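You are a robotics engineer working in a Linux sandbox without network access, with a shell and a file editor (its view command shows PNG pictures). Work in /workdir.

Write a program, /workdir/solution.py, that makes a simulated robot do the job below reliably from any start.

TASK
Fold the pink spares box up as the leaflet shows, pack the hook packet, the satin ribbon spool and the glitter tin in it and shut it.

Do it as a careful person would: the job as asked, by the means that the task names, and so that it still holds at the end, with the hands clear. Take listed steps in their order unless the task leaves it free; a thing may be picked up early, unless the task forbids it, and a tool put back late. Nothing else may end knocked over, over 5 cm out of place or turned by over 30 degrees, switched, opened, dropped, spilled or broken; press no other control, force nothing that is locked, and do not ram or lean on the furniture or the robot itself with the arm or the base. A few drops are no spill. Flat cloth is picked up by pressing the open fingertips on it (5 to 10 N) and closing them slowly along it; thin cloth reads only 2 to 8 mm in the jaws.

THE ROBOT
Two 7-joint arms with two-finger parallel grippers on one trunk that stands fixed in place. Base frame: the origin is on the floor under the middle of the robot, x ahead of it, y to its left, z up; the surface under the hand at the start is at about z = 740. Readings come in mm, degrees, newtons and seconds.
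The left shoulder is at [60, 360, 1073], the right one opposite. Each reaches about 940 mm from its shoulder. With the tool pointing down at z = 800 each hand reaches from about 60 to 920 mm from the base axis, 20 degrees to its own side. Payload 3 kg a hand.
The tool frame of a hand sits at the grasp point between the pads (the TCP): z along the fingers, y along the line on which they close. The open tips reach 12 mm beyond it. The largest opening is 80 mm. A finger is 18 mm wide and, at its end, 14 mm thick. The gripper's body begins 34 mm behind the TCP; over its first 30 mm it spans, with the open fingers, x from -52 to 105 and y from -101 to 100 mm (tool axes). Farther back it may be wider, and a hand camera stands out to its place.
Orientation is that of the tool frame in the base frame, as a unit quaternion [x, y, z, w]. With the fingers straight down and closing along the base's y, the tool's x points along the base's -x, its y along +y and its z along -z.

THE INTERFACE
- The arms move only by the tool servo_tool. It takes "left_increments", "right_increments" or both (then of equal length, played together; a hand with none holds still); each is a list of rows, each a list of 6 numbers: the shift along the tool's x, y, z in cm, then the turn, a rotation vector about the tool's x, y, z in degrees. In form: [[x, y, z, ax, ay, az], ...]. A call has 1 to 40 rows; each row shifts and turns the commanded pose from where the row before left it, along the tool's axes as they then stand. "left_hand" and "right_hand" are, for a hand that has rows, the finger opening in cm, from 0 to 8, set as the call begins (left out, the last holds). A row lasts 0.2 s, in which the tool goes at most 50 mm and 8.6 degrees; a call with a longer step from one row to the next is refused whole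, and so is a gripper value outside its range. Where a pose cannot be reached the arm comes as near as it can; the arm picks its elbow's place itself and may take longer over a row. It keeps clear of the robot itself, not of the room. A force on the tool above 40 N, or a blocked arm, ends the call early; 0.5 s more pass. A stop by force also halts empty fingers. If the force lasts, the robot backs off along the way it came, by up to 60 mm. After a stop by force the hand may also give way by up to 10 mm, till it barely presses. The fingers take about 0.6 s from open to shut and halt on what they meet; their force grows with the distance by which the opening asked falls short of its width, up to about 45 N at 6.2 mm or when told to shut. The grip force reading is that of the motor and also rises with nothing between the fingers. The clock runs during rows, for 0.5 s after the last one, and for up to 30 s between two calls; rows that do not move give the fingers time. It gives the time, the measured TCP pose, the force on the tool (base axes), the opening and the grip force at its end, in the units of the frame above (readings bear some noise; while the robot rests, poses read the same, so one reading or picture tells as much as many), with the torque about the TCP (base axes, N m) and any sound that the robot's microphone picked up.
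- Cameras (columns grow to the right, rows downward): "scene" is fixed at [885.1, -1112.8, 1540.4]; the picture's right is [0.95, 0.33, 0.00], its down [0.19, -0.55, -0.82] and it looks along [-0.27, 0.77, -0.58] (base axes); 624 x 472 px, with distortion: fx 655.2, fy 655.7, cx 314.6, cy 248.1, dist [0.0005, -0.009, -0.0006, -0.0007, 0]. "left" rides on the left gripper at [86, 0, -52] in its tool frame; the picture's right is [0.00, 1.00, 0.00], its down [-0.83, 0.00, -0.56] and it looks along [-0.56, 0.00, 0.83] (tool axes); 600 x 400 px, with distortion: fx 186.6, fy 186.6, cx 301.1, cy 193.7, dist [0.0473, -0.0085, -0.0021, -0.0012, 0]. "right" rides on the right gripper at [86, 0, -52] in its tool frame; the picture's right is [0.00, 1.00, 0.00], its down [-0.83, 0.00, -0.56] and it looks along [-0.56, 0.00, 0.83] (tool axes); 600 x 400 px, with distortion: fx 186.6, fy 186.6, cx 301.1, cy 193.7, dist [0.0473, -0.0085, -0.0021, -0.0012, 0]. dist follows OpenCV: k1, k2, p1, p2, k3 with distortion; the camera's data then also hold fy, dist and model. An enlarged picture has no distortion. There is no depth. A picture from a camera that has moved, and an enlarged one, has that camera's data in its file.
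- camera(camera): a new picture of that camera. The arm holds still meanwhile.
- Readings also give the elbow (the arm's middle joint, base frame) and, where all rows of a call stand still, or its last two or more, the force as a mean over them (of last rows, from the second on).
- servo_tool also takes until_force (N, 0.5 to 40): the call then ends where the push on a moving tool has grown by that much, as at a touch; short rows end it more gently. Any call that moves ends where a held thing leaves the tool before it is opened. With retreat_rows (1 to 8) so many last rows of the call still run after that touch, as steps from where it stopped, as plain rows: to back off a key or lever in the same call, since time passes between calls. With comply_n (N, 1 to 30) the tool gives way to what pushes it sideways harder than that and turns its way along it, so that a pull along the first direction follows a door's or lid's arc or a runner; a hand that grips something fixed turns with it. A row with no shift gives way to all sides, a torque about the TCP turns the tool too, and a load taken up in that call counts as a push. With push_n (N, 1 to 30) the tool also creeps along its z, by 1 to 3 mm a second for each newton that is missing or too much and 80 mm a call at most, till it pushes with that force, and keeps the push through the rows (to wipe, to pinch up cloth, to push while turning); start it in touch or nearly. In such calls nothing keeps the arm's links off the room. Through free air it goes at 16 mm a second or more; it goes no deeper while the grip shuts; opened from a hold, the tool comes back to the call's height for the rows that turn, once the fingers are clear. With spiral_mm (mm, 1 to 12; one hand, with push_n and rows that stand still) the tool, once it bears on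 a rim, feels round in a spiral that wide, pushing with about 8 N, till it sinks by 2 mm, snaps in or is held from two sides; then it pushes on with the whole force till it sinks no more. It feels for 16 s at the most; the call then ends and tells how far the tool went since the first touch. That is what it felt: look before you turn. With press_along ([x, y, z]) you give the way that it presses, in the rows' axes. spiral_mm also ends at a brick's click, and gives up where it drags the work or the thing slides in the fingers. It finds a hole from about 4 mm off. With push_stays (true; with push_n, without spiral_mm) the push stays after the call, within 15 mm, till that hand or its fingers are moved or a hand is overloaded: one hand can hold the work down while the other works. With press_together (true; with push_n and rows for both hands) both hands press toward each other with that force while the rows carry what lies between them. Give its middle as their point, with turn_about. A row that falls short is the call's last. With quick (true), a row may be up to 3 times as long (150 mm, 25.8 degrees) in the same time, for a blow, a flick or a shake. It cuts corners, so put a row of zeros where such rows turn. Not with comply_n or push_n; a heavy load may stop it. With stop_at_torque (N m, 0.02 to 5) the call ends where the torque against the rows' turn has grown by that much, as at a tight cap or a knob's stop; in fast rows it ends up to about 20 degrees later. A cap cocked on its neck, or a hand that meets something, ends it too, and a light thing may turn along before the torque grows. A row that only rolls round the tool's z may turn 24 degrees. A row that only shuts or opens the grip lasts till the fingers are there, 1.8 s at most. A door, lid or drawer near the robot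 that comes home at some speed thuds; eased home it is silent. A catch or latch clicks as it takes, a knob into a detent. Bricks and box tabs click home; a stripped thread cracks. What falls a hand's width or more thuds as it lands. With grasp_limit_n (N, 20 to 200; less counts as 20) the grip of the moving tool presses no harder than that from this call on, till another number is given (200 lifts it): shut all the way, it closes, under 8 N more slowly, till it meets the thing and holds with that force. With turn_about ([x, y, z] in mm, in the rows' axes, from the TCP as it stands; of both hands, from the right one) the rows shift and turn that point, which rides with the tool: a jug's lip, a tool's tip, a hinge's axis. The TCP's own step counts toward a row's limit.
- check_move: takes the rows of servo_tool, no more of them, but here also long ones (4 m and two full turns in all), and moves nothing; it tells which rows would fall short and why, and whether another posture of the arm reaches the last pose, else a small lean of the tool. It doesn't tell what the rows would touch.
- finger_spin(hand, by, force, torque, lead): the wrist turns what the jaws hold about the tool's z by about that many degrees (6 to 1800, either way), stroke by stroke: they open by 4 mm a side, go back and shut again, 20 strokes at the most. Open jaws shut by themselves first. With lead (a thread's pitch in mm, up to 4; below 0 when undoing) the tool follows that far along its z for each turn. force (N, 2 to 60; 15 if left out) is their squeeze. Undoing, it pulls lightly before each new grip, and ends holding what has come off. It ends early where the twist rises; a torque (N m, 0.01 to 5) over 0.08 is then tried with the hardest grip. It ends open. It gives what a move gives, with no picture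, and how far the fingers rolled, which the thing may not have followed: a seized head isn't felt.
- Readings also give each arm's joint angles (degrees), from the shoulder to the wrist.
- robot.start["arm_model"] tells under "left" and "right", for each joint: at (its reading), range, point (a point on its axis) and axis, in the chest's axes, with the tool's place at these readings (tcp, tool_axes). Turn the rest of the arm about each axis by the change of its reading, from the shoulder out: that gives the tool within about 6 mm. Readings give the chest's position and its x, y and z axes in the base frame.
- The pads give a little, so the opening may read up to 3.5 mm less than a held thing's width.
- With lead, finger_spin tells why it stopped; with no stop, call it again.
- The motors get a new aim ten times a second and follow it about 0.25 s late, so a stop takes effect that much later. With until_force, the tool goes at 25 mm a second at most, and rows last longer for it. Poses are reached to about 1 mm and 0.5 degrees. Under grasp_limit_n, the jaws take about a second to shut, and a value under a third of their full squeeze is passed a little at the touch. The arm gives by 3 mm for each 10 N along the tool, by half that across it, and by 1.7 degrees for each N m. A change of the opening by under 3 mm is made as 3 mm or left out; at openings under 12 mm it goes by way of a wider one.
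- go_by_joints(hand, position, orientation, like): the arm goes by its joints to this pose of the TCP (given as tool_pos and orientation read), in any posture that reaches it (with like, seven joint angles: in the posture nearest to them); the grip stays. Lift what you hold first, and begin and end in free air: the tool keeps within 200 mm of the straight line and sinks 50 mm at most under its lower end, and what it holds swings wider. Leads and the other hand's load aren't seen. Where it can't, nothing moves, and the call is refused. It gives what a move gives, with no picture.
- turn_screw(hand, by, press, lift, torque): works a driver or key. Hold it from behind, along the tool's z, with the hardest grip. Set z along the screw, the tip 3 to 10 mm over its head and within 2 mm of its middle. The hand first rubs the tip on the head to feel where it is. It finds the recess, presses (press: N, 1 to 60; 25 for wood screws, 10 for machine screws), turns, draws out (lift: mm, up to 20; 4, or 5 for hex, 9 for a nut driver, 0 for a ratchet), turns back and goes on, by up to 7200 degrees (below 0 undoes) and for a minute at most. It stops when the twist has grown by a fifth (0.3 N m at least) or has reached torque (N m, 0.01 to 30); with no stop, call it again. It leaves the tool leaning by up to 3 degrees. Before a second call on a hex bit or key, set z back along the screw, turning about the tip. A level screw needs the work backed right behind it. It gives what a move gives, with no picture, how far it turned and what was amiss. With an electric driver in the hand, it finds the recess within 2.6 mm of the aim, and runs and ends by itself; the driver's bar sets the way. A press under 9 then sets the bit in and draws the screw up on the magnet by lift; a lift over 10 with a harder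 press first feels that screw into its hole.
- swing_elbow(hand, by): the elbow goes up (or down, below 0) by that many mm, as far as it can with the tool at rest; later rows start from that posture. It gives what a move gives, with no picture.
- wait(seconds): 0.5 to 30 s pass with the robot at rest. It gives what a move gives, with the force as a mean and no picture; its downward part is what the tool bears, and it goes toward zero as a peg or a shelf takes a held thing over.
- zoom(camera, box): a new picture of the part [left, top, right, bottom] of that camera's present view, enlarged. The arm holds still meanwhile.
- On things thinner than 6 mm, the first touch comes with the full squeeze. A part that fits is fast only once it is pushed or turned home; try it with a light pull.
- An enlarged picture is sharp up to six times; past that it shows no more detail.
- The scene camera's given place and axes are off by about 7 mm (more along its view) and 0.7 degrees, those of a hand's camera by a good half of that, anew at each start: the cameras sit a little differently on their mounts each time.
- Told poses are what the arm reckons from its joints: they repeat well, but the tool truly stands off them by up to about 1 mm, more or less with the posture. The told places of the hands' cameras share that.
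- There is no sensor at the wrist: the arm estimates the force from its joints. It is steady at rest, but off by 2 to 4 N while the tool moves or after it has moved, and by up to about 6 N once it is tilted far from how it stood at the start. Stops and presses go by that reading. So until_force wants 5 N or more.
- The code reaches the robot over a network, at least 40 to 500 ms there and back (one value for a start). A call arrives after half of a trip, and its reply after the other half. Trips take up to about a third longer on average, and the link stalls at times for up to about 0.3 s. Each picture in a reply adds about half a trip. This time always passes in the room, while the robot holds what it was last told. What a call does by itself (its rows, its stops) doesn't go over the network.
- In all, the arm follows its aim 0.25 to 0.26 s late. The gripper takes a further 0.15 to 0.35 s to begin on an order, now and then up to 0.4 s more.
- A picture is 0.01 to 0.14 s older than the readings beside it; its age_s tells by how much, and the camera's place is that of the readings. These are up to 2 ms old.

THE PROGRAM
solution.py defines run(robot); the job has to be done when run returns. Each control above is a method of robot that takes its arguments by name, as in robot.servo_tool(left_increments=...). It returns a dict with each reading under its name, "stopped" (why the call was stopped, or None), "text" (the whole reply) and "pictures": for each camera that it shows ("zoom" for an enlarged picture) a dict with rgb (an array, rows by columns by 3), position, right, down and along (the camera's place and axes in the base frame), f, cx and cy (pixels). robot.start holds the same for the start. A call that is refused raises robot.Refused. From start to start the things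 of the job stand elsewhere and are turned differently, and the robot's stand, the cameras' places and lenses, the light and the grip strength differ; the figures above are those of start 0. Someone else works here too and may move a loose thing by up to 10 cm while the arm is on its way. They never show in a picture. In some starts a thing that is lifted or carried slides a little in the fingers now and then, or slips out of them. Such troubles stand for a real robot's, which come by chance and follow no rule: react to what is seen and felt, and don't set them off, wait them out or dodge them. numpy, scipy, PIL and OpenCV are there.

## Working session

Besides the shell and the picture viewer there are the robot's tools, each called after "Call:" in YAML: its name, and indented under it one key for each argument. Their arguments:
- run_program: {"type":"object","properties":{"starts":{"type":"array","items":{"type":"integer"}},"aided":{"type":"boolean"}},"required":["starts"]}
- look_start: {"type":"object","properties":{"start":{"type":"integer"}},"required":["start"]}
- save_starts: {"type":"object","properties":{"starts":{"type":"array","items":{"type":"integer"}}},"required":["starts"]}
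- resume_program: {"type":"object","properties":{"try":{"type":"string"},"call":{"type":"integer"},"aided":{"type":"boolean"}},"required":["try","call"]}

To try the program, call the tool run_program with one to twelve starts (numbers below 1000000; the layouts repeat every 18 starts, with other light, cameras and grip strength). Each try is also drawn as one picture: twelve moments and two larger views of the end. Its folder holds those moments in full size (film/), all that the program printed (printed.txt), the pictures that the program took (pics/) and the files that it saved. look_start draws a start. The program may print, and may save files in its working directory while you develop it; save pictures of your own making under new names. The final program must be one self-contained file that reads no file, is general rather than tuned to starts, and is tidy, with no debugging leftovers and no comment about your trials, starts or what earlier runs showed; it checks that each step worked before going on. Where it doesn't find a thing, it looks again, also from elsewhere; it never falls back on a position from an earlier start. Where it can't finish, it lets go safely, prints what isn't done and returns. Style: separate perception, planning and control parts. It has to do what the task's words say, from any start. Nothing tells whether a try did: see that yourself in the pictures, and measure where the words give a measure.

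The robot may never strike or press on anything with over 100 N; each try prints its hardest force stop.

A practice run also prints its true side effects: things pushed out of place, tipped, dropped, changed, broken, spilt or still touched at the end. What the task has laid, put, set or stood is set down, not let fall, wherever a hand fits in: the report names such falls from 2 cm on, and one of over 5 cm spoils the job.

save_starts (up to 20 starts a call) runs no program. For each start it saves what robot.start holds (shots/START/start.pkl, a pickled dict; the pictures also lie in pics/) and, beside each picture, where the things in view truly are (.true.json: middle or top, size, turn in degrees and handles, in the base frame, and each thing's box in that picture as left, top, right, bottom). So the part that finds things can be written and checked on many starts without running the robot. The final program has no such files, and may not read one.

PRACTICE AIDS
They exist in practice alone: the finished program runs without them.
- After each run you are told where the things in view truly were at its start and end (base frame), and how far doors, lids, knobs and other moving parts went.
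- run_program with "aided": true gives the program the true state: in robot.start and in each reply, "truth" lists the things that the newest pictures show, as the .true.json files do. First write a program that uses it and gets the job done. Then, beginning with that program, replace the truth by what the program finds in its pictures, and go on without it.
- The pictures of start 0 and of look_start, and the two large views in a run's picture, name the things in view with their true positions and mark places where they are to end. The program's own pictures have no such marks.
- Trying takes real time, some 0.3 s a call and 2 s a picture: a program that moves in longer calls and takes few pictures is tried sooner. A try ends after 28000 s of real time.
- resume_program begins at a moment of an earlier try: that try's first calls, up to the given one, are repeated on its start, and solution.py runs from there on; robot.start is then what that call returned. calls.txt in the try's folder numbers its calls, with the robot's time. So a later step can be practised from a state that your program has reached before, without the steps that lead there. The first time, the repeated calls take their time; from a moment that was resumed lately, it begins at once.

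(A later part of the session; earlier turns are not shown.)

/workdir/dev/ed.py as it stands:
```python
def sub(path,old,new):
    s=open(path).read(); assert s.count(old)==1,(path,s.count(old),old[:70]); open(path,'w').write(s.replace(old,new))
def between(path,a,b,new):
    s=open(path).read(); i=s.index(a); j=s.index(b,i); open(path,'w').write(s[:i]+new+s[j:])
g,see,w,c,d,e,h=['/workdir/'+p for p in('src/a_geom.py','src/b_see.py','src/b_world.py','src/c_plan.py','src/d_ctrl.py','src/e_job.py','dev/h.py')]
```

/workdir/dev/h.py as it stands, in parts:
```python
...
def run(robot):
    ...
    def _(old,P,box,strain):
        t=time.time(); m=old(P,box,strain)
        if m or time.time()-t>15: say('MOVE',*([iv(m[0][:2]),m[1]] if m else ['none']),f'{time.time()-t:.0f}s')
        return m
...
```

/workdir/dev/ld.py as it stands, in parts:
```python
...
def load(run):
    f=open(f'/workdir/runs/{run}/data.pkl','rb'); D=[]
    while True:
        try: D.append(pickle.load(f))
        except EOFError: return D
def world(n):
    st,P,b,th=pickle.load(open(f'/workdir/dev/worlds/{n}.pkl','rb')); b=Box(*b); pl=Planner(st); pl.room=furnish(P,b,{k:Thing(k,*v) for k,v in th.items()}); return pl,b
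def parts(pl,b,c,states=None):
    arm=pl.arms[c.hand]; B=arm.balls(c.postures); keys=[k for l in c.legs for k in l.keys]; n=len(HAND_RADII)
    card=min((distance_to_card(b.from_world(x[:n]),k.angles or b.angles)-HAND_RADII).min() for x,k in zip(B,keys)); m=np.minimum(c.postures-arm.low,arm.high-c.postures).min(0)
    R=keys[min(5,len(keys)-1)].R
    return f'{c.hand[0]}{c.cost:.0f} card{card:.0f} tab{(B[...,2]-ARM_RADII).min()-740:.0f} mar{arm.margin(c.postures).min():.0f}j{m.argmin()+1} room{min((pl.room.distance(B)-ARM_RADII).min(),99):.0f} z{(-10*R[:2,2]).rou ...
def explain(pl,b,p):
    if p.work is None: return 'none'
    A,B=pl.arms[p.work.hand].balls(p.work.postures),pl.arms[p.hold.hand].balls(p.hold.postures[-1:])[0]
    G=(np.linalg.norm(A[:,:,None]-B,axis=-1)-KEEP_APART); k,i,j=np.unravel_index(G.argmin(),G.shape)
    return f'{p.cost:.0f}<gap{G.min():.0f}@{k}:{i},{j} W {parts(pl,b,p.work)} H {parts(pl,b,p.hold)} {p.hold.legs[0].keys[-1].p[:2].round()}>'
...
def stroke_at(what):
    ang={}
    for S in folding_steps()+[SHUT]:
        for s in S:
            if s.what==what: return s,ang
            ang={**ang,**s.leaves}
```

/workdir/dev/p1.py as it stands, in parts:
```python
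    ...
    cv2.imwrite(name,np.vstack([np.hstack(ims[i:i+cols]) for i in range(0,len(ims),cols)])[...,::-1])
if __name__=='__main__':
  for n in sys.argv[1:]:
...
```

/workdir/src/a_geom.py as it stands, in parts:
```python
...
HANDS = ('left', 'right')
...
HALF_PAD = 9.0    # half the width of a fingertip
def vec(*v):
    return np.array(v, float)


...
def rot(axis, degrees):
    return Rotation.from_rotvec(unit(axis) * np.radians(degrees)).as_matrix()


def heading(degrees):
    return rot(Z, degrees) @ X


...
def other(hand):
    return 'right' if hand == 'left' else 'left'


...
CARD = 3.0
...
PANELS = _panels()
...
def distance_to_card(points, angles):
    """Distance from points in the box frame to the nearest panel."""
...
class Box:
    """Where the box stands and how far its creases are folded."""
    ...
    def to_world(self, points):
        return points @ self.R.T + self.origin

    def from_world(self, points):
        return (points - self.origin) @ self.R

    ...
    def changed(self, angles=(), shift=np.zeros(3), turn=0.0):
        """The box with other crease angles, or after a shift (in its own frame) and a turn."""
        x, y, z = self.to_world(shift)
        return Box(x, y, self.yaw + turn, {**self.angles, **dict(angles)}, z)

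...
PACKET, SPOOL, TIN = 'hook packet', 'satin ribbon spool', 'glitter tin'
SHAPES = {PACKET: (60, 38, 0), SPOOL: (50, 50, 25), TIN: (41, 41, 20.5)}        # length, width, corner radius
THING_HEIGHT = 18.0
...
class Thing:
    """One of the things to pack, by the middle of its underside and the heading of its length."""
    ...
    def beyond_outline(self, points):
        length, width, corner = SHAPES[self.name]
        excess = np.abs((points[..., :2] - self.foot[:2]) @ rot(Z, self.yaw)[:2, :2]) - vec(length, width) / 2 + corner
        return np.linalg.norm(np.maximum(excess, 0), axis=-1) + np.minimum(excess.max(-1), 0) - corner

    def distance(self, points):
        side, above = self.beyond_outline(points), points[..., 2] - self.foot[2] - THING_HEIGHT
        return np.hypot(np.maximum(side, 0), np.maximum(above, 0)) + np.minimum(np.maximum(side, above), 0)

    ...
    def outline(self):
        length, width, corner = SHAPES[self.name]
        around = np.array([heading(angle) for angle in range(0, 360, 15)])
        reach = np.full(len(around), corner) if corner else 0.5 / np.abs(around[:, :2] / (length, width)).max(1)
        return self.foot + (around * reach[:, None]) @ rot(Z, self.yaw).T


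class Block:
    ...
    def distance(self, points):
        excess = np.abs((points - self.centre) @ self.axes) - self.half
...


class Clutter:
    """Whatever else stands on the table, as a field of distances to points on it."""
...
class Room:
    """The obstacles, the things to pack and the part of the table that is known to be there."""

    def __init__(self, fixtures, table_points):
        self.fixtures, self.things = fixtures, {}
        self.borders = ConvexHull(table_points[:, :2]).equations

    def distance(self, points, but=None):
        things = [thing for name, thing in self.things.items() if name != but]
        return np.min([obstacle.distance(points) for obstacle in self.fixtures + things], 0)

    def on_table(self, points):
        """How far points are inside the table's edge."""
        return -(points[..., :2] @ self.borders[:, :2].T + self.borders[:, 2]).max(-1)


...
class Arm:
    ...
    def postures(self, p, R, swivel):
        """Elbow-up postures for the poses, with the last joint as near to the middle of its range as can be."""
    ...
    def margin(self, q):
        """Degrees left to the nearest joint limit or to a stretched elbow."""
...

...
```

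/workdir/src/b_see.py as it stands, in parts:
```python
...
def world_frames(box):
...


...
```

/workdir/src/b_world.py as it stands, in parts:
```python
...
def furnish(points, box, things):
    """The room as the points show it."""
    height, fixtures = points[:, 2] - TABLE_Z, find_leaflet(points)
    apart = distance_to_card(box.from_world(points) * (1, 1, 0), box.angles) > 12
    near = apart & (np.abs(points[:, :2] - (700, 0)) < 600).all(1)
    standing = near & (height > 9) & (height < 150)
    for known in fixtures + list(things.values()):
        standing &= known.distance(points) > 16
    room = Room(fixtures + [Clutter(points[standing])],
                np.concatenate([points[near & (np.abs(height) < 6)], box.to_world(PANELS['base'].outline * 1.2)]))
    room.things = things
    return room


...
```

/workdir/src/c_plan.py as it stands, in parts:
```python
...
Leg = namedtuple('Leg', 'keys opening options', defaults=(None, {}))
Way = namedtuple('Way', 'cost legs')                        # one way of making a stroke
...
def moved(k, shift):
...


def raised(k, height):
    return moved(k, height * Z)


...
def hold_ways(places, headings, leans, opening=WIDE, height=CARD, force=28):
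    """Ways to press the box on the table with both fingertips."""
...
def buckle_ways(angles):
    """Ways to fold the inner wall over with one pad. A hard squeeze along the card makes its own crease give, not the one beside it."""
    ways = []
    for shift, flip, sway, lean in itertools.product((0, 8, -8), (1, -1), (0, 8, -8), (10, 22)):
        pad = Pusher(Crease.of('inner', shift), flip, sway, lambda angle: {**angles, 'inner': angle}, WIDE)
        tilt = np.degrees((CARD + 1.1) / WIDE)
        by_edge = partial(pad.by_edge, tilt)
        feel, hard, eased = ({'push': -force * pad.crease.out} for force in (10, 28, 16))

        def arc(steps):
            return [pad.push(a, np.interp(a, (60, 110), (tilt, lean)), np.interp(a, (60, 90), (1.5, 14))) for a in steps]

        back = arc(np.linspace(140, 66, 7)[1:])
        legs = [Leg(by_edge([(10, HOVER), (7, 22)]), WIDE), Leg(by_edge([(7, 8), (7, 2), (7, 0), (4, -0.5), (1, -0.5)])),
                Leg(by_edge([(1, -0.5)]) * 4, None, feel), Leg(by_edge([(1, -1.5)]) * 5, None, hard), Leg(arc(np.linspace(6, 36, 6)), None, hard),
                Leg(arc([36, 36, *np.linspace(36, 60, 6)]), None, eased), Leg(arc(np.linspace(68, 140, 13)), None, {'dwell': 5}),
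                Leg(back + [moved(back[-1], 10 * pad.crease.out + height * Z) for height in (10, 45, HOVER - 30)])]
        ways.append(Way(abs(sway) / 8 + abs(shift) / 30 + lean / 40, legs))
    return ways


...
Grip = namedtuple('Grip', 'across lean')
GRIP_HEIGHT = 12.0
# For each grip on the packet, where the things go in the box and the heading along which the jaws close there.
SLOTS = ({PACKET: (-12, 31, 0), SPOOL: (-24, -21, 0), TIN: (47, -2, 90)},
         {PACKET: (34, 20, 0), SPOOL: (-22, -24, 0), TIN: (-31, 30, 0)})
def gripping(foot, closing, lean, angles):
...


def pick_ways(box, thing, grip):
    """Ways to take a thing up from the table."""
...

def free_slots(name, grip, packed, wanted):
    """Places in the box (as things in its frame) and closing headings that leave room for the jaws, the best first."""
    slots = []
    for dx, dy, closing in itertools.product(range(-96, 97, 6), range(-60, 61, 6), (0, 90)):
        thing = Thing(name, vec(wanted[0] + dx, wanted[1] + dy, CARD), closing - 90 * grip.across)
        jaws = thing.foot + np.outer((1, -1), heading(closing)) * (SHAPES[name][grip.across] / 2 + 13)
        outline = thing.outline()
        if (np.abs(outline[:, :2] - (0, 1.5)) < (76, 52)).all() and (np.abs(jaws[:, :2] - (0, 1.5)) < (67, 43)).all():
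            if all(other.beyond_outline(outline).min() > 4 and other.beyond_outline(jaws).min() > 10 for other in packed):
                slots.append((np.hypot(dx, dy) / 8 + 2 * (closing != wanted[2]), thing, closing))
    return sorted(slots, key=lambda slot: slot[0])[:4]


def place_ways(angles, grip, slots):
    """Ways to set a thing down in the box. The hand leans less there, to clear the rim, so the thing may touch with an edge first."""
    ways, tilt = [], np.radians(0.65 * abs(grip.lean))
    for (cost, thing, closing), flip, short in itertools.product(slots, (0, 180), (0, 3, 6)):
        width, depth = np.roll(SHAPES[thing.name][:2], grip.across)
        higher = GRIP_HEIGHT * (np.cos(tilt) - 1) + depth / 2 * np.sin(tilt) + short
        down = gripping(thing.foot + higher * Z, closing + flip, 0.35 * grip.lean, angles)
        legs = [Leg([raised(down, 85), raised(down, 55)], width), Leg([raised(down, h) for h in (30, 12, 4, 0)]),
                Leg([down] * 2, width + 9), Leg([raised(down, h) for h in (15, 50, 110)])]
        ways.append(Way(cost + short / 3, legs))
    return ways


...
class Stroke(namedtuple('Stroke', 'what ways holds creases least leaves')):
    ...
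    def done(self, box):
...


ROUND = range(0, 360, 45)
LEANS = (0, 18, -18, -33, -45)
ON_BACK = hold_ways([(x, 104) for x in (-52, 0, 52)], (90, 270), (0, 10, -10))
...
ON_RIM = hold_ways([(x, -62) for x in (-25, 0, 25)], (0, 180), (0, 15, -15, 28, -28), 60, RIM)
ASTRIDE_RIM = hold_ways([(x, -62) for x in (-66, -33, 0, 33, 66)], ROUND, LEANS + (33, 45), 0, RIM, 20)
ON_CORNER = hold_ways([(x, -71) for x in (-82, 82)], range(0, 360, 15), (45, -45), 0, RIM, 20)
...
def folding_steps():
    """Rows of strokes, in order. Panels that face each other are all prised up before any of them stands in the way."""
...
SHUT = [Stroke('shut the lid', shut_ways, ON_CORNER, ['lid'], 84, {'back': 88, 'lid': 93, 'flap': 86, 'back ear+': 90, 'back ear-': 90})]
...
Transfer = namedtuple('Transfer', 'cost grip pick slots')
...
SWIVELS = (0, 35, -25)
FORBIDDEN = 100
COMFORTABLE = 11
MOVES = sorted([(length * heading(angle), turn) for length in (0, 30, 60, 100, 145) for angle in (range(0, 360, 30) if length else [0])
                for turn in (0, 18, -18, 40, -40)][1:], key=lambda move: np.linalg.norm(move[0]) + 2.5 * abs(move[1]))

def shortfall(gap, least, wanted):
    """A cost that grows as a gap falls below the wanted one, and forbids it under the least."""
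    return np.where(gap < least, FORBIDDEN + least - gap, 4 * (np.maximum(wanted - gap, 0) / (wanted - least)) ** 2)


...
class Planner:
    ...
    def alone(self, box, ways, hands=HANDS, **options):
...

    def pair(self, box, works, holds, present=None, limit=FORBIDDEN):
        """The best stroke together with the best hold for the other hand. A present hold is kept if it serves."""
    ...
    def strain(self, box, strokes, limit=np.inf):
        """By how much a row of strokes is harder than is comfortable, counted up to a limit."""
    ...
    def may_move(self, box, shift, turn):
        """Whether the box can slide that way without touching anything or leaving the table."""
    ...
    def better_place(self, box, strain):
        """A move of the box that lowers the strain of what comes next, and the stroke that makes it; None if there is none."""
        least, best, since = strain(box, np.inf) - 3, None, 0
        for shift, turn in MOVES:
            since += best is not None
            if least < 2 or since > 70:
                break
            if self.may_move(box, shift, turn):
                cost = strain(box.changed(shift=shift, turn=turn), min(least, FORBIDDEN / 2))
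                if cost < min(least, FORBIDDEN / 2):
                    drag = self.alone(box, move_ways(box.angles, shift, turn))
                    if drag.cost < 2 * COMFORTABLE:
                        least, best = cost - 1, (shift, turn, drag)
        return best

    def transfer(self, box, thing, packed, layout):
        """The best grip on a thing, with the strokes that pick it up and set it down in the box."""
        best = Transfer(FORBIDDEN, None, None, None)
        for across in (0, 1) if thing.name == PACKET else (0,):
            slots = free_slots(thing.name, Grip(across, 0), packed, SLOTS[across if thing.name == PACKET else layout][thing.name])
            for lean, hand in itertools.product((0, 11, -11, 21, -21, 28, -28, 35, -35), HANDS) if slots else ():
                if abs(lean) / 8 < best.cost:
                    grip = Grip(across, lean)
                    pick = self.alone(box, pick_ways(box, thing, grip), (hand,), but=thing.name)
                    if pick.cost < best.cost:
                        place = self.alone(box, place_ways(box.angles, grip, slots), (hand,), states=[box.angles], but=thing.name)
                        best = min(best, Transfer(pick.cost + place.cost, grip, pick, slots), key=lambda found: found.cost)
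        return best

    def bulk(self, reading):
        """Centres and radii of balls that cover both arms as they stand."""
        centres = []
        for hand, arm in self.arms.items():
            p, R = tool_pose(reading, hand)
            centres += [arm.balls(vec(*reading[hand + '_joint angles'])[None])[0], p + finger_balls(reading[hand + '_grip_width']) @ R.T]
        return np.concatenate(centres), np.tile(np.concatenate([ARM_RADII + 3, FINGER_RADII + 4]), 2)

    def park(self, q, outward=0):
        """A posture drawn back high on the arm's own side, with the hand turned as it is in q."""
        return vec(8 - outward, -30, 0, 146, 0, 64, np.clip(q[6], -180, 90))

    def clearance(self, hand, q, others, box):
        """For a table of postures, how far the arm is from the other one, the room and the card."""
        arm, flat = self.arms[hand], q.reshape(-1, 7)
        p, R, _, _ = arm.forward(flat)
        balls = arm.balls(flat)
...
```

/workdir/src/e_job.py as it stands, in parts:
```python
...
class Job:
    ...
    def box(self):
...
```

```bash
cd /workdir/dev; export OMP_NUM_THREADS=1 OPENBLAS_NUM_THREADS=1; PYTHONPATH=. python3 - <<'E'
from ed import *
between(c,"SLOTS = (","\n\n\ndef gripping","""SLOTS = ({PACKET: (-12, 33, 0), SPOOL: (-14, -20, 0), TIN: (48, 2, 90)},
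         {PACKET: (43, 1, 90), SPOOL: (-21, 28, 0), TIN: (-25, -25, 0)})""")
E
cat > /tmp/q.py <<'E'
exec(open('/workdir/dev/ld.py').read())
s,a=stroke_at('shut the lid')
for n in [0,1,2,3,5,6,7,8,9,10,11,12,13,14,16]:
    pl,b=world(n); print(n,b.origin[:2].round(),round(b.yaw),[(k[0],t.foot[:2].round().astype(int).tolist(),round(t.yaw)) for k,t in pl.room.things.items()])
pl,b=world(16); b=Box(568,-31,128,a); th=pl.room.things[PACKET]
for across in(0,1):
  for hand in HANDS:
    print(across,hand,[parts(pl,b,pl.alone(b,pick_ways(b,th,Grip(across,l)),(hand,),but=PACKET)) for l in(-35,-21,21,35)])
E
python3 /tmp/q.py
```

```text
0 [ 590. -237.] 27 [('h', [779, -159], 141), ('s', [590, 87], 0), ('g', [689, -60], 0)]
1 [541.  84.] 68 [('h', [822, 255], 168), ('s', [522, 282], 0), ('g', [732, 210], 0)]
2 [ 530. -120.] 208 [('h', [797, -201], 93), ('s', [617, 54], 0), ('g', [902, -162], 0)]
3 [ 546. -201.] 51 [('h', [606, -3], 135), ('s', [807, -210], 0), ('g', [711, -93], 0)]
5 [528. 190.] 78 [('h', [819, 363], 6), ('s', [579, 378], 0), ('g', [687, 327], 0)]
6 [ 586. -196.] 70 [('h', [819, -153], 36), ('s', [576, 57], 0), ('g', [711, -18], 0)]
7 [673. -57.] 69 [('h', [887, -186], 48), ('s', [686, 177], 0), ('g', [854, 57], 0)]
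8 [ 608. -263.] 60 [('h', [849, -237], 150), ('s', [699, -87], 0), ('g', [768, -153], 0)]
9 [ 590. -154.] 17 [('h', [756, -6], 120), ('s', [855, -126], 0), ('g', [705, 51], 0)]
10 [ 593. -163.] 75 [('h', [810, -267], 3), ('s', [717, -18], 0), ('g', [765, -81], 0)]
11 [ 657. -162.] 38 [('h', [830, -39], 39), ('s', [749, 45], 0), ('g', [899, -93], 0)]
12 [ 577. -263.] 79 [('h', [822, -222], 51), ('s', [582, -18], 0), ('g', [702, -90], 0)]
13 [ 622. -193.] 51 [('h', [783, -81], 111), ('s', [732, 0], 0), ('g', [864, -117], 0)]
14 [ 460. -176.] 214 [('h', [780, -234], 150), ('s', [636, -33], 0), ('g', [747, -150], 0)]
16 [ 641. -161.] 38 [('h', [918, -186], 60), ('s', [777, -9], 0), ('g', [825, -75], 0)]
0 left ['l371 card53 tab73 mar-26j2 room50 z[5. 2.]', 'l394 card44 tab84 mar-26j4 room54 z[3. 1.]', 'l394 card11 tab64 mar-26j4 room54 z[3. 1.]', 'l371 card7 tab41 mar-26j2 room50 z[5. 2.]']
0 right ['r475 card97 tab13 mar-26j2 room19 z[5. 2.]', 'r267 card136 tab51 mar-22j4 room34 z[3. 1.]', 'r264 card106 tab33 mar-21j2 room34 z[3. 1.]', 'r488 card82 tab0 mar-26j2 room18 z[5. 2.]']
1 left ['l477 card27 tab73 mar-26j4 room85 z[-2.  5.]', 'l456 card34 tab87 mar-26j4 room69 z[ 1. -3.]', 'l461 card33 tab74 mar-26j4 room84 z[-1.  3.]', 'l477 card27 tab48 mar-26j4 room85 z[-2.  5.]']
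1 right ['r257 card144 tab45 mar-26j2 room25 z[-2.  5.]', 'r293 card146 tab51 mar-26j4 room32 z[-1.  3.]', 'r275 card145 tab35 mar-26j4 room38 z[-1.  3.]', 'r371 card163 tab14 mar-25j2 room25 z[-2.  5.]']
```

```bash
cd /workdir/dev; export OMP_NUM_THREADS=1 OPENBLAS_NUM_THREADS=1; cat > /tmp/q.py <<'E'
exec(open('/workdir/dev/ld.py').read())
s,a=stroke_at('shut the lid')
pl,b=world(16); b=Box(568,-31,0,{}); arm=pl.arms['right']; print(arm.low,arm.high,arm.points,arm.tcp)
for x,y in((918,-186),(899,-93),(902,-162)):
  print(x,y)
  for lean in(-45,-35,-28,-21,21,28):
    row=[]
    for cl in range(0,360,15):
        k=gripping(vec(x,y,740),cl,lean,{}); q,m=arm.postures(np.array([k.p]*3),np.array([k.R]*3),np.array(SWIVELS)); mar=np.where(m<1.5,arm.margin(q),-99)
        if mar.max()>-99: row.append(f'{cl}:{mar.max():.0f}({q[mar.argmax(),6]:.0f})')
    print(lean,*row)
E
python3 /tmp/q.py
```

```text
[-164.  -99. -164.    6. -164.  -33. -209.] [164.  99. 164. 174. 164. 179. 119.] [[  59.9 -359.9 1073. ]
 [  59.9 -359.9 1073. ]
 [  17.2 -360.7 1386.1]
 [  98.9 -359.9 1397.3]
 [ 473.8 -355.9 1280.3]
 [ 473.8 -355.9 1280.3]
 [ 561.8 -355.  1173.3]] [ 561.7 -355.  1073.3]
918 -186
-45 240:-4(-107) 255:16(-122) 270:18(-137) 285:16(-193) 300:2(-207)
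-35 255:7(-141) 270:13(-154) 285:15(-188) 300:10(-198)
-28 270:-5(-162) 285:0(-186)
-21
21
28 90:-5(18) 105:-0(-6)
899 -93
-45 255:6(-115) 270:15(-143) 285:17(-170) 300:13(-192)
-35 270:5(-157) 285:10(-174) 300:6(-187)
-28
-21
21
28
902 -162
-45 240:11(-101) 255:19(-116) 270:22(-131) 285:22(-186) 300:6(-203) 330:6(103)
-35 240:-5(-118) 255:17(-138) 270:21(-148) 285:23(-185) 300:17(-192)
-28 255:5(-145) 270:13(-157) 285:15(-183) 300:10(-191)
-21
21
28 75:5(35) 90:13(23) 105:15(-3) 120:12(-29) 135:-3(-38)
```

```bash
cd /workdir/dev; export OMP_NUM_THREADS=1 OPENBLAS_NUM_THREADS=1; PYTHONPATH=. python3 - <<'E'
from ed import *
sub(c,'LEANS = (0, 18, -18, -33, -45)','LEANS = (0, 18, -18, -31, -39)')
sub(c,'LEANS + (33, 45)','(0, 18, -18, 33, -33, 45, -45)')
sub(c,'(0, 11, -11, 21, -21, 28, -28, 35, -35)','(0, 11, -11, 21, -21, 27, -28, -35, -40)')
between(c,'MOVES = sorted(','\n\n\ndef shortfall','''MOVES = sorted([(length * heading(angle), turn) for length in (0, 40, 85, 140) for angle in (ROUND if length else [0])
                for turn in (0, 20, -20, 40, -40)][1:], key=lambda move: np.linalg.norm(move[0]) + 2.5 * abs(move[1]))''')
sub(c,'since > 70','since > 30')
E
cat > s5.py <<'E'
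"""offline plan check on surveyed rooms: python3 dev/s5.py N.."""
exec(open('/workdir/dev/ld.py').read())
LOUD=int(os.environ.get('LOUD',99))
def walk(n):
    pl,b=world(n); out=[]; t=time.time()
    def step(S):
        nonlocal b
        S=list(itertools.dropwhile(lambda s:s.done(b),S))
        t0=time.time(); m=pl.better_place(b,lambda bb,lim:pl.strain(bb,S,lim))
        if m: b=b.changed(shift=m[0],turn=m[1]); out.append(f'MOVE{m[0][:2].round()}{m[1]}({m[2].cost:.0f})')
        for s in S:
            p=pl.pair(b,s.ways(b.angles),s.holds); out.append(f"{s.creases[0].replace('front ear','fe').replace('back ear','be').replace('side','s').replace('wing','w') if s is S[0] else ''}:{p.cost:.0f}{p.work.hand[0] if p.work else ''}"+(explain(pl,b,p) if p.cost>LOUD and p.work else '')); b=b.changed(s.leaves)
        if time.time()-t0>15: out.append(f'[{time.time()-t0:.0f}s]')
    for S in folding_steps(): step(S)
    packed=[]; lay=0
    for k in SHAPES:
        r=pl.transfer(b,pl.room.things[k],packed,lay)
        if r.grip is None: out.append(k+' NO SLOT'); continue
        c,g,pick,slots=r; lay=g.across if k==PACKET else lay; packed.append(slots[0][1]); del pl.room.things[k]
        out.append(f'{k[:4]}:{pick.cost:.0f}+{c-pick.cost:.0f}{pick.hand[0]}/{g.across},{g.lean},s{slots[0][0]:.0f}')
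    step(SHUT); print(n,*out,f'{time.time()-t:.0f}s',flush=True)
if __name__=='__main__':
    for n in sys.argv[1:]: walk(n)
E
timeout 550 python3 s5.py 0 1 2 3 5 6 7 8 > /tmp/a.txt & timeout 550 python3 s5.py 9 10 11 12 13 14 16 > /tmp/b.txt; wait; cat /tmp/a.txt /tmp/b.txt
```

```text
0 s+:3r s-:7r :4r s+:3r MOVE[28. 28.]0(0) fe+:3r fe-:0r inner:1r :1r :4r be+:2r be-:1r w+:4l w-:4r flap:2l :1l w-:2r w+:3l back:3l :1l hook:0+1r/0,0,s0 sati:0+1r/0,0,s0 glit:0+1r/0,0,s0 MOVE[28. 28.]0(0) lid:8l 30s
1 s+:2l s-:3r :0r s+:1l MOVE[-28. -28.]0(0) fe+:2l fe-:0r inner:1r :0r :4r be+:4l be-:7r w+:7l w-:6r flap:4r :3r w-:1r w+:6l back:2r :2r hook:1+1l/1,0,s0 sati:0+6l/0,0,s5 glitter tin NO SLOT lid:3r 28s
2 s+:3r s-:3l :1l s+:2r fe+:2l fe-:1l inner:1l :1l :4l be+:2r be-:1l w+:3r w-:5r flap:4r :2r w-:3r w+:4r back:1r :0r hook:0+1r/0,0,s0 sati:0+1l/0,0,s0 glit:7+0r/0,-28,s0 lid:3r 25s
3 s+:3l s-:2r :1r s+:2l fe+:1r fe-:0r inner:1r :0r :4r be+:2r be-:2r w+:4l w-:8l flap:2l :1l w-:7l w+:1l back:1l :2l hook:0+1l/0,0,s0 sati:0+1r/0,0,s0 glit:0+1r/0,0,s0 lid:4l 30s
5 s+:2l s-:3r :0r s+:1l fe+:1l fe-:0r inner:1l :1r :5r be+:2l be-:4r w+:6l w-:6r flap:4r :3r w-:2r w+:7l back:2r :6r hook:1+0l/0,-11,s0 sati:0+1l/0,0,s0 glit:0+1l/0,0,s0 lid:4r 26s
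6 s+:3l s-:3r :1r s+:1l fe+:100 fe-:100 inner:100 :100 :100 be+:3l MOVE[ -0. -85.]0(0) be-:2r w+:5l w-:4r flap:3l :3l w-:1r w+:2l back:7r :2l hook:0+1r/1,0,s0 sati:0+6r/0,0,s5 glitter tin NO SLOT MOVE[0. 0.]20(0) lid:7r 40s
7 s+:2l s-:2r :1r s+:0l fe+:2l fe-:0r inner:1r :1r :6r be+:2l be-:2r w+:3l w-:3r flap:2l :3l w-:1r w+:1l back:1l :2l hook:6+0r/0,-35,s0 sati:0+1l/0,0,s0 glit:4+0l/0,-28,s0 lid:2l 27s
8 s+:3l s-:3r :2r s+:2l fe+:1r fe-:0r inner:1r :1r :4r be+:2r be-:1r w+:4l w-:6r flap:3l :2l w-:5r w+:1l MOVE[28. 28.]0(0) back:2l :2l hook:1+0r/0,11,s0 sati:0+1r/0,0,s0 glit:0+1r/0,0,s0 MOVE[28. 28.]0(0) lid:4l 27s
9 s+:3l s-:3r :2r s+:4r fe+:1r fe-:1r inner:0r :0r :4r be+:3r be-:1r w+:3l w-:4r flap:2l :1l w-:2r w+:2l back:3l :1l hook:1+1r/0,0,s0 sati:2+0r/0,11,s0 glit:1+1l/0,0,s0 lid:4l 28s
10 s+:3l s-:3r :1r s+:1l fe+:1r fe-:0r inner:1r :1r :5r be+:3l be-:5r w+:6l w-:8r flap:7l :5l w-:5r w+:7l back:1l :2l hook:0+1r/0,0,s0 sati:0+1l/0,0,s0 glit:0+1r/0,0,s0 lid:2l 26s
11 s+:2l s-:3r :2r MOVE[28. 28.]0(0) s+:5l fe+:2r fe-:0r inner:1r :1r :4r be+:2r be-:1r w+:3l w-:3r flap:2l :1l w-:1r w+:2l back:3l :1l hook:3+0r/1,-21,s0 sati:0+6l/0,0,s5 glitter tin NO SLOT MOVE[28. 28.]0(0) lid:3l 33s
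12 s+:3l s-:2r :1r s+:1l fe+:1r fe-:0r inner:1r :2r :5r be+:3l be-:3r w+:7l w-:7l flap:5l :2l MOVE[40.  0.]0(0) w-:5r w+:1l back:2l :2l hook:0+1r/1,0,s0 sati:0+6r/0,0,s5 glitter tin NO SLOT lid:5l 31s
13 s+:2l s-:3r :1r s+:1l fe+:1r fe-:0r inner:1r :1r :4r be+:2r be-:1r w+:4l w-:4r flap:2l :1l w-:2r w+:1l back:2l :5l hook:0+1r/0,0,s0 sati:0+1r/0,0,s0 glit:3+0r/0,-21,s0 MOVE[0. 0.]20(0) lid:7r 34s
14 s+:5l s-:3r :1l s+:5l fe+:1l fe-:1l inner:1l :1l :5l be+:3r be-:1l w+:3r w-:5r flap:3r :1r w-:4r MOVE[-28. -28.]0(0) w+:2r back:1r :0r hook:1+0r/1,11,s0 sati:0+6l/0,0,s5 glitter tin NO SLOT lid:2r 25s
16 s+:2l s-:3r :1r s+:3l fe+:1r fe-:0r inner:1r :1r :4r be+:2r be-:1r w+:3l w-:3r flap:2l :1l w-:1r w+:3l back:9l :3l hook packet NO SLOT sati:2+0r/0,11,s0 glit:2+1r/0,-11,s0 MOVE[ 0. 40.]0(0) lid:3l 29s
```

```bash
cd /workdir/dev; export OMP_NUM_THREADS=1 OPENBLAS_NUM_THREADS=1; cat > pl.py <<'E'
"""top view of a surveyed room: python3 dev/pl.py N.. -> dev/m.png"""
exec(open('/workdir/dev/ld.py').read())
def picture(pl,b,extra=()):
    xs,ys=np.mgrid[1050:250:-2,500:-600:-2]; P=np.stack([xs,ys,0*xs+745],-1).astype(float); im=np.full(xs.shape+(3,),255,np.uint8)
    im[pl.room.on_table(P)>0]=215
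    for z,col in((745,(150,150,90)),(790,(90,90,30))): P[...,2]=z; im[pl.room.distance(P)<2]=col
    px=lambda p:np.round(np.stack([(500-p[:,1])/2,(1050-p[:,0])/2],1)).astype(np.int32)
    for bb,col in[(b,(200,0,200))]+[(e,(0,0,255)) for e in extra]:
        for n,(R,t) in world_frames(bb).items(): cv2.polylines(im,[px(PANELS[n].outline@R.T+t)],True,col,1)
    return im
if __name__=='__main__':
    ims=[picture(*world(n)) for n in sys.argv[1:]]; ims+=[ims[0]*0]*(len(ims)%2); cv2.imwrite('/workdir/dev/m.png',np.vstack([np.hstack(ims[i:i+2]) for i in range(0,len(ims),2)]))
E
python3 pl.py 6 16; cat > /tmp/q.py <<'E'
exec(open('/workdir/dev/ld.py').read())
pl,b0=world(6)
for what in('turn the front ear+ in','fold the inner wall over'):
    s,a=stroke_at(what); b=b0.changed(a)
    print([parts(pl,b,pl.alone(b,s.ways(a),(h,))) for h in HANDS],[parts(pl,b,pl.alone(b,s.holds,(h,),states=[a])) for h in HANDS],explain(pl,b,pl.pair(b,s.ways(a),s.holds,limit=999)))
    print(pl.room.on_table(b.to_world(np.array([(-52,104,0),(0,104,0),(52,104,0),(0,160,0),(-86,66,0),(86,66,0.)]))))
    print([(m[0][:2].round(),m[1]) for m in MOVES if pl.may_move(b,*m)])
E
python3 /tmp/q.py
```

```text
['l1 card13 tab63 mar15j2 room53 z[0. 2.]', 'r0 card22 tab71 mar42j7 room53 z[ 1. -0.]'] ['l111 card13 tab45 mar4j7 room99 z[-2.  0.]', 'r107 card13 tab45 mar32j4 room99 z[-2.  0.]'] 381<gap-32@11:34,30 W l2 card13 tab63 mar13j2 room53 z[0. 2.] H r107 card13 tab45 mar32j4 room99 z[-2.  0.] [ 59. 104.]>
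[ -6.8   7.3  21.4 -46.6  20.5  67.2]
[(array([0., 0.]), 20), (array([28., 28.]), 20), (array([-40.,   0.]), 20)]
['l331 card7 tab58 mar-26j4 room74 z[ 1. -1.]', 'r0 card16 tab42 mar51j2 room27 z[-0. -1.]'] ['l111 card13 tab45 mar4j7 room99 z[-2.  0.]', 'r107 card13 tab45 mar32j4 room99 z[-2.  0.]'] 115<gap8@29:34,31 W r2 card12 tab42 mar46j2 room22 z[-0. -1.] H l111 card13 tab45 mar4j7 room99 z[-2.  0.] [ 59. 104.]>
[ -6.8   7.3  21.4 -46.6  20.5  67.2]
[(array([0., 0.]), 20), (array([40.,  0.]), 20), (array([28., 28.]), 20), (array([-40.,   0.]), 20)]
```

View /workdir/dev/m.png

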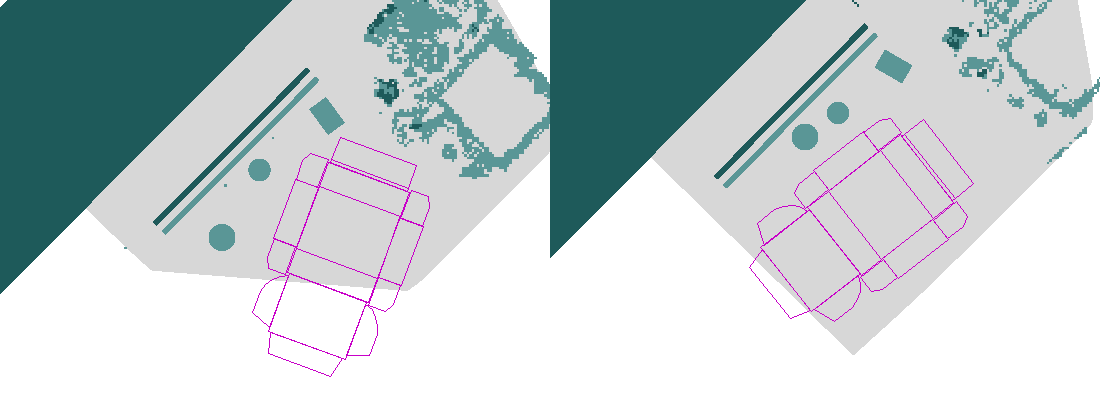

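```bash
cd /workdir/dev; export OMP_NUM_THREADS=1 OPENBLAS_NUM_THREADS=1; PYTHONPATH=. python3 - <<'E'
from ed import *
sub(w,'''    room = Room(fixtures + [Clutter(points[standing])],
                np.concatenate([points[near & (np.abs(height) < 6)], box.to_world(PANELS['base'].outline * 1.2)]))
''','''    level = np.concatenate([points[near & (np.abs(height) < 6)], box.to_world(PANELS['base'].outline * 1.2)])
    room = Room(fixtures + [Clutter(points[standing])], cv2.boxPoints(cv2.minAreaRect(level[:, :2].astype(np.float32))))
''')
sub(g,'''    """The obstacles, the things to pack and the part of the table that is known to be there."""

    def __init__(self, fixtures, table_points):''','''    """The obstacles, the things to pack and the top of the table."""

    def __init__(self, fixtures, table_corners):''')
sub(g,'ConvexHull(table_points[:, :2]).equations','ConvexHull(table_corners).equations')
E
python3 - <<'E'
exec(open('/workdir/dev/pl.py').read().split("if __name__")[0])
ims=[]
for n in [0,1,2,3,5,6,7,8,9,10,11,12,13,14,16]:
    pl,b=world(n); im=picture(pl,b); st,P,_,_=pickle.load(open(f'/workdir/dev/worlds/{n}.pkl','rb')); Q=P[np.abs(P[:,2]-740)<6]
    u=np.round(np.stack([(500-Q[:,1])/2,(1050-Q[:,0])/2],1)).astype(int); u=u[(u>=0).all(1)&(u<(550,400)).all(1)]; im[u[:,1],u[:,0]]=(0,0,255); cv2.putText(im,str(n),(10,390),0,1,(0,0,0),2); ims.append(cv2.resize(im,None,fx=.62,fy=.62,interpolation=cv2.INTER_AREA))
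ims.append(ims[0]*0); cv2.imwrite('/workdir/dev/m.png',np.vstack([np.hstack(ims[i:i+4]) for i in range(0,16,4)]))
E
```

```text
(no output)
```

View /workdir/dev/m.png

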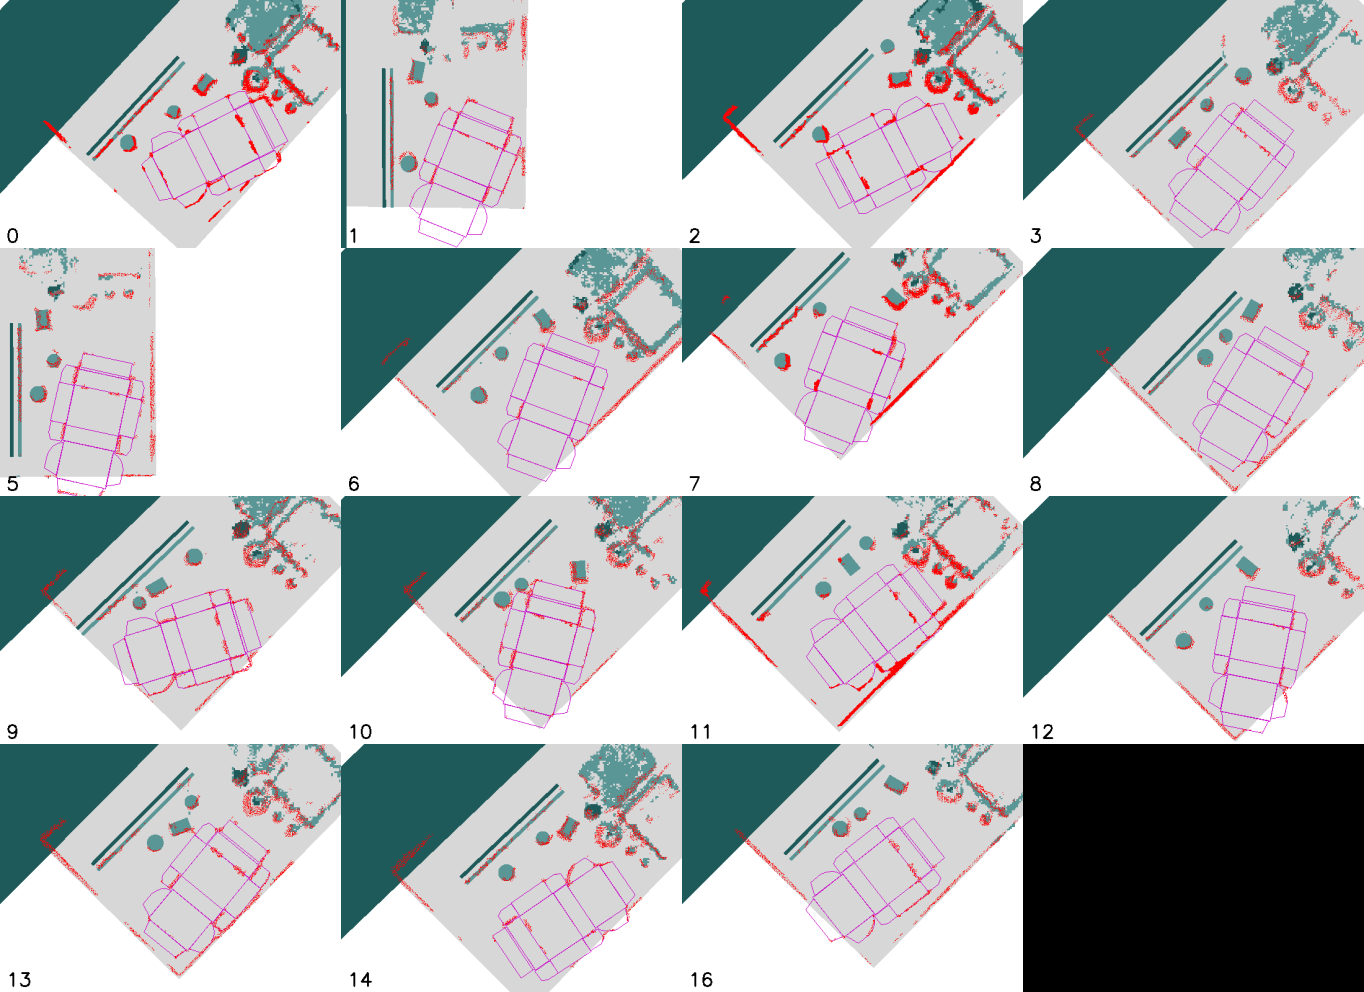

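```bash
cd /workdir/dev; export OMP_NUM_THREADS=1 OPENBLAS_NUM_THREADS=1; PYTHONPATH=. python3 - <<'E'
from ed import *
between(c,"SLOTS = (","\n\n\ndef gripping","""SLOTS = ({PACKET: (-12, 33, 0), SPOOL: (-14, -20, 0), TIN: (48, 2, 90)},
         {PACKET: (43, 1, 90), SPOOL: (-21, 28, 15), TIN: (-25, -25, 165)})""")
between(c,"def free_slots(","def place_ways(",'''def free_slots(names, layout, packed):
    """Places (in the box's frame) and closing headings for the first of some things that leave room for the jaws and for the rest, the best first."""
    name, (x, y, wanted) = names[0], SLOTS[layout][names[0]]
    across = layout if name == PACKET else 0
    shifts = np.array(list(itertools.product(range(-96, 97, 3), range(-60, 61, 3), [0])))
    feet, slots = vec(x, y, CARD) + shifts, []

    def inside(points, low, high):
        return np.minimum(points[..., :2] - low, high - points[..., :2]).min((1, 2))

    for turn in [0] if name == PACKET else range(-90, 90, 15):
        closing, half = wanted + turn, SHAPES[name][across] / 2
        tips, shanks = (feet[:, None] + np.array(list(itertools.product(np.outer((1, -1), half + out).flat, (-HALF_PAD, 0, HALF_PAD), [0]))) @ rot(Z, closing).T
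                        for out in (vec(4.5, 18.5), vec(30.5)))
        body = feet[:, None] + Thing(name, np.zeros(3), closing - 90 * across).outline()
        gaps = [other.beyond_outline(part).min(1) for other in packed for part in (tips, body)]
        slack = np.min(gaps + [inside(shanks, (-85, -58), vec(85, 61.5)), inside(body, (-81, -54), vec(81, 61.5))], 0)
        costs = np.linalg.norm(shifts, axis=1) / 20 + abs(turn) / 60 + shortfall(slack, 1, 9)
        slots.append(Slot(costs.min(), Thing(name, feet[costs.argmin()], closing - 90 * across), closing))
    slots = sorted(slots, key=lambda slot: slot.cost)[:5]
    if names[1:]:
        slots = [slot._replace(cost=slot.cost + free_slots(names[1:], layout, [*packed, slot.thing])[0].cost) for slot in slots]
    return sorted(slots, key=lambda slot: slot.cost)


''')
sub(c,"GRIP_HEIGHT = 12.0","Slot = namedtuple('Slot', 'cost thing closing')\nGRIP_HEIGHT = 12.0")
sub(c,"""ways.append(Way(cost + short / 3, legs))""","""ways.append(Way(cost - slots[0].cost + short / 3, legs))""")
between(c,"    def transfer(","    def bulk(",'''    def transfer(self, box, thing, packed, layout):
        """The best grip on a thing, with the stroke that picks it up and the places for it in the box."""
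        best = Transfer(FORBIDDEN, None, None, None)
        for across in (0, 1) if thing.name == PACKET else (0,):
            slots = free_slots([name for name in SHAPES if name not in packed], across if thing.name == PACKET else layout, packed.values())
            for lean, hand in itertools.product((0, 11, -11, 21, -21, 27, -28, -35), HANDS) if slots[0].cost < FORBIDDEN else ():
                if abs(lean) / 8 < best.cost:
                    grip = Grip(across, lean)
                    pick = self.alone(box, pick_ways(box, thing, grip), (hand,), but=thing.name)
                    if pick.cost < best.cost:
                        place = self.alone(box, place_ways(box.angles, grip, slots), (hand,), states=[box.angles], but=thing.name)
                        best = min(best, Transfer(pick.cost + place.cost, grip, pick, slots), key=lambda found: found.cost)
        return best

    def better_spot(self, box, thing, packed, layout):
        """A clear shift over the table that makes a thing easy to take, and the stroke that draws it there; None if there is none."""
        def remoteness(shift):
            return np.linalg.norm(shift) / 3 + min(np.linalg.norm(thing.foot + shift - arm.shoulder) for arm in self.arms.values())

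        outline, card = thing.outline() + 5 * Z, box.angles
        for shift in sorted((length * heading(angle) for length in (35, 70) for angle in range(0, 360, 20)), key=remoteness):
            swept = outline + np.linspace(0, 1, 8)[:, None, None] * shift
            gaps = np.minimum(self.room.distance(swept, thing.name), distance_to_card(box.from_world(swept), card))
            if (gaps >= np.minimum(gaps[0] - 1, 9)).all() and self.room.on_table(swept[-1]).min() > 15:
                drag = self.alone(box, fetch_ways(box, thing, shift), but=thing.name)
                if drag.cost < 2 * COMFORTABLE and self.transfer(box, Thing(thing.name, thing.foot + shift, thing.yaw), packed, layout).cost < 2 * COMFORTABLE:
                    return shift, drag
        return None

''')
sub(c,'''def free_slots(''','''def fetch_ways(box, thing, shift):
    """Ways to draw a thing over the table under the fingertips."""
    ways, push = [], {'push': -10 * Z}
    for cost, (down,) in hold_ways([box.from_world(thing.foot)[:2]], range(0, 360, 15), (0, -25, -40, -52), 8, THING_HEIGHT):
        keys = [moved(down.keys[-1], share * shift @ box.R) for share in np.linspace(0, 1, 8)]
        legs = [Leg([k._replace(angles=box.angles) for k in down.keys[1:]], 8), Leg(keys[:1] * 3, None, push), Leg(keys, None, push),
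                Leg([raised(keys[-1], 6), raised(keys[-1], 16), moved(raised(keys[-1], 25), -70 * keys[-1].R[:, 2])])]
        ways.append(Way(cost, legs))
    return ways


def free_slots(''')
sub(c,"outline, card = thing.outline() + 5 * Z, box.angles","outline = thing.outline() + 5 * Z")
sub(c,"box.from_world(swept), card))","box.from_world(swept), box.angles))")
sub('/workdir/dev/s5.py',"packed=[]; lay=0","packed={}; lay=0")
sub('/workdir/dev/s5.py',"packed.append(slots[0][1])","packed[k]=slots[0][1]")
sub('/workdir/dev/s5.py',"""        if r.grip is None""","""        if r.cost>22:
            m=pl.better_spot(b,pl.room.things[k],packed,lay)
            if m: out.append(f'FETCH{m[0][:2].round()}({m[1].cost:.0f})'); pl.room.things[k].foot=pl.room.things[k].foot+m[0]; r=pl.transfer(b,pl.room.things[k],packed,lay)
        if r.grip is None""")
E
timeout 550 python3 s5.py 1 6 7 > /tmp/a.txt & timeout 550 python3 s5.py 11 12 16 > /tmp/b.txt; wait; cat /tmp/a.txt /tmp/b.txt
```

```text
1 s+:2l s-:3r :0r s+:1l fe+:2l fe-:0r inner:1r :0r :3r be+:5l be-:7r w+:8l w-:4r flap:4r :3r w-:1r w+:9l back:2r :3r hook:1+1l/1,0,s0 sati:0+1l/0,0,s0 glit:0+1l/0,0,s0 lid:3r 27s
6 s+:3l s-:3r :1r s+:1l fe+:1r fe-:0r inner:1r :1r :4r be+:3r be-:1r w+:5l w-:7r flap:3l :3l w-:12l w+:1l back:1l :2l hook:0+1r/1,0,s0 sati:0+1l/0,0,s0 glit:0+1r/0,0,s0 lid:3l 30s
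7 s+:2l s-:2r :1r s+:0l fe+:2l fe-:0r inner:1r :1r :6r be+:2l be-:2r w+:3l w-:3r flap:2l :3l w-:1r w+:1l back:1l :2l hook:6+0r/0,-35,s0 sati:0+1l/0,0,s0 glit:4+0l/0,-28,s0 lid:2l 32s
11 s+:2l s-:3r :2r MOVE[28. 28.]0(0) s+:5l fe+:2r fe-:0r inner:1r :1r :4r be+:2r be-:1r w+:3l w-:3r flap:2l :1l w-:1r w+:2l back:3l :1l hook:3+0r/1,-21,s0 sati:0+1l/0,0,s0 glit:6+0r/0,-35,s0 MOVE[28. 28.]0(0) lid:3l 34s
12 s+:3l s-:2r :1r s+:1l fe+:1r fe-:0r inner:1r :2r :5r be+:3l be-:3r w+:7l w-:7l flap:5l :2l MOVE[40.  0.]0(0) w-:5r w+:1l back:2l :2l hook:0+1r/1,0,s0 sati:0+1l/0,0,s0 glit:0+1r/0,0,s0 lid:5l 29sTraceback (most recent call last):
  File "/workdir/dev/s5.py", line 26, in <module>
    for n in sys.argv[1:]: walk(n)
                           ~~~~^^^
  File "/workdir/dev/s5.py", line 19, in walk
    m=pl.better_spot(b,pl.room.things[k],packed,lay)
  File "<string>", line 1376, in better_spot
  File "<string>", line 1288, in alone
  File "<string>", line 1288, in <genexpr>
  File "<string>", line 1282, in ranked
  File "<string>", line 1261, in rate
  File "<string>", line 133, in distance_to_card
  File "<string>", line 125, in panel_frames
AttributeError: 'NoneType' object has no attribute 'get'
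```

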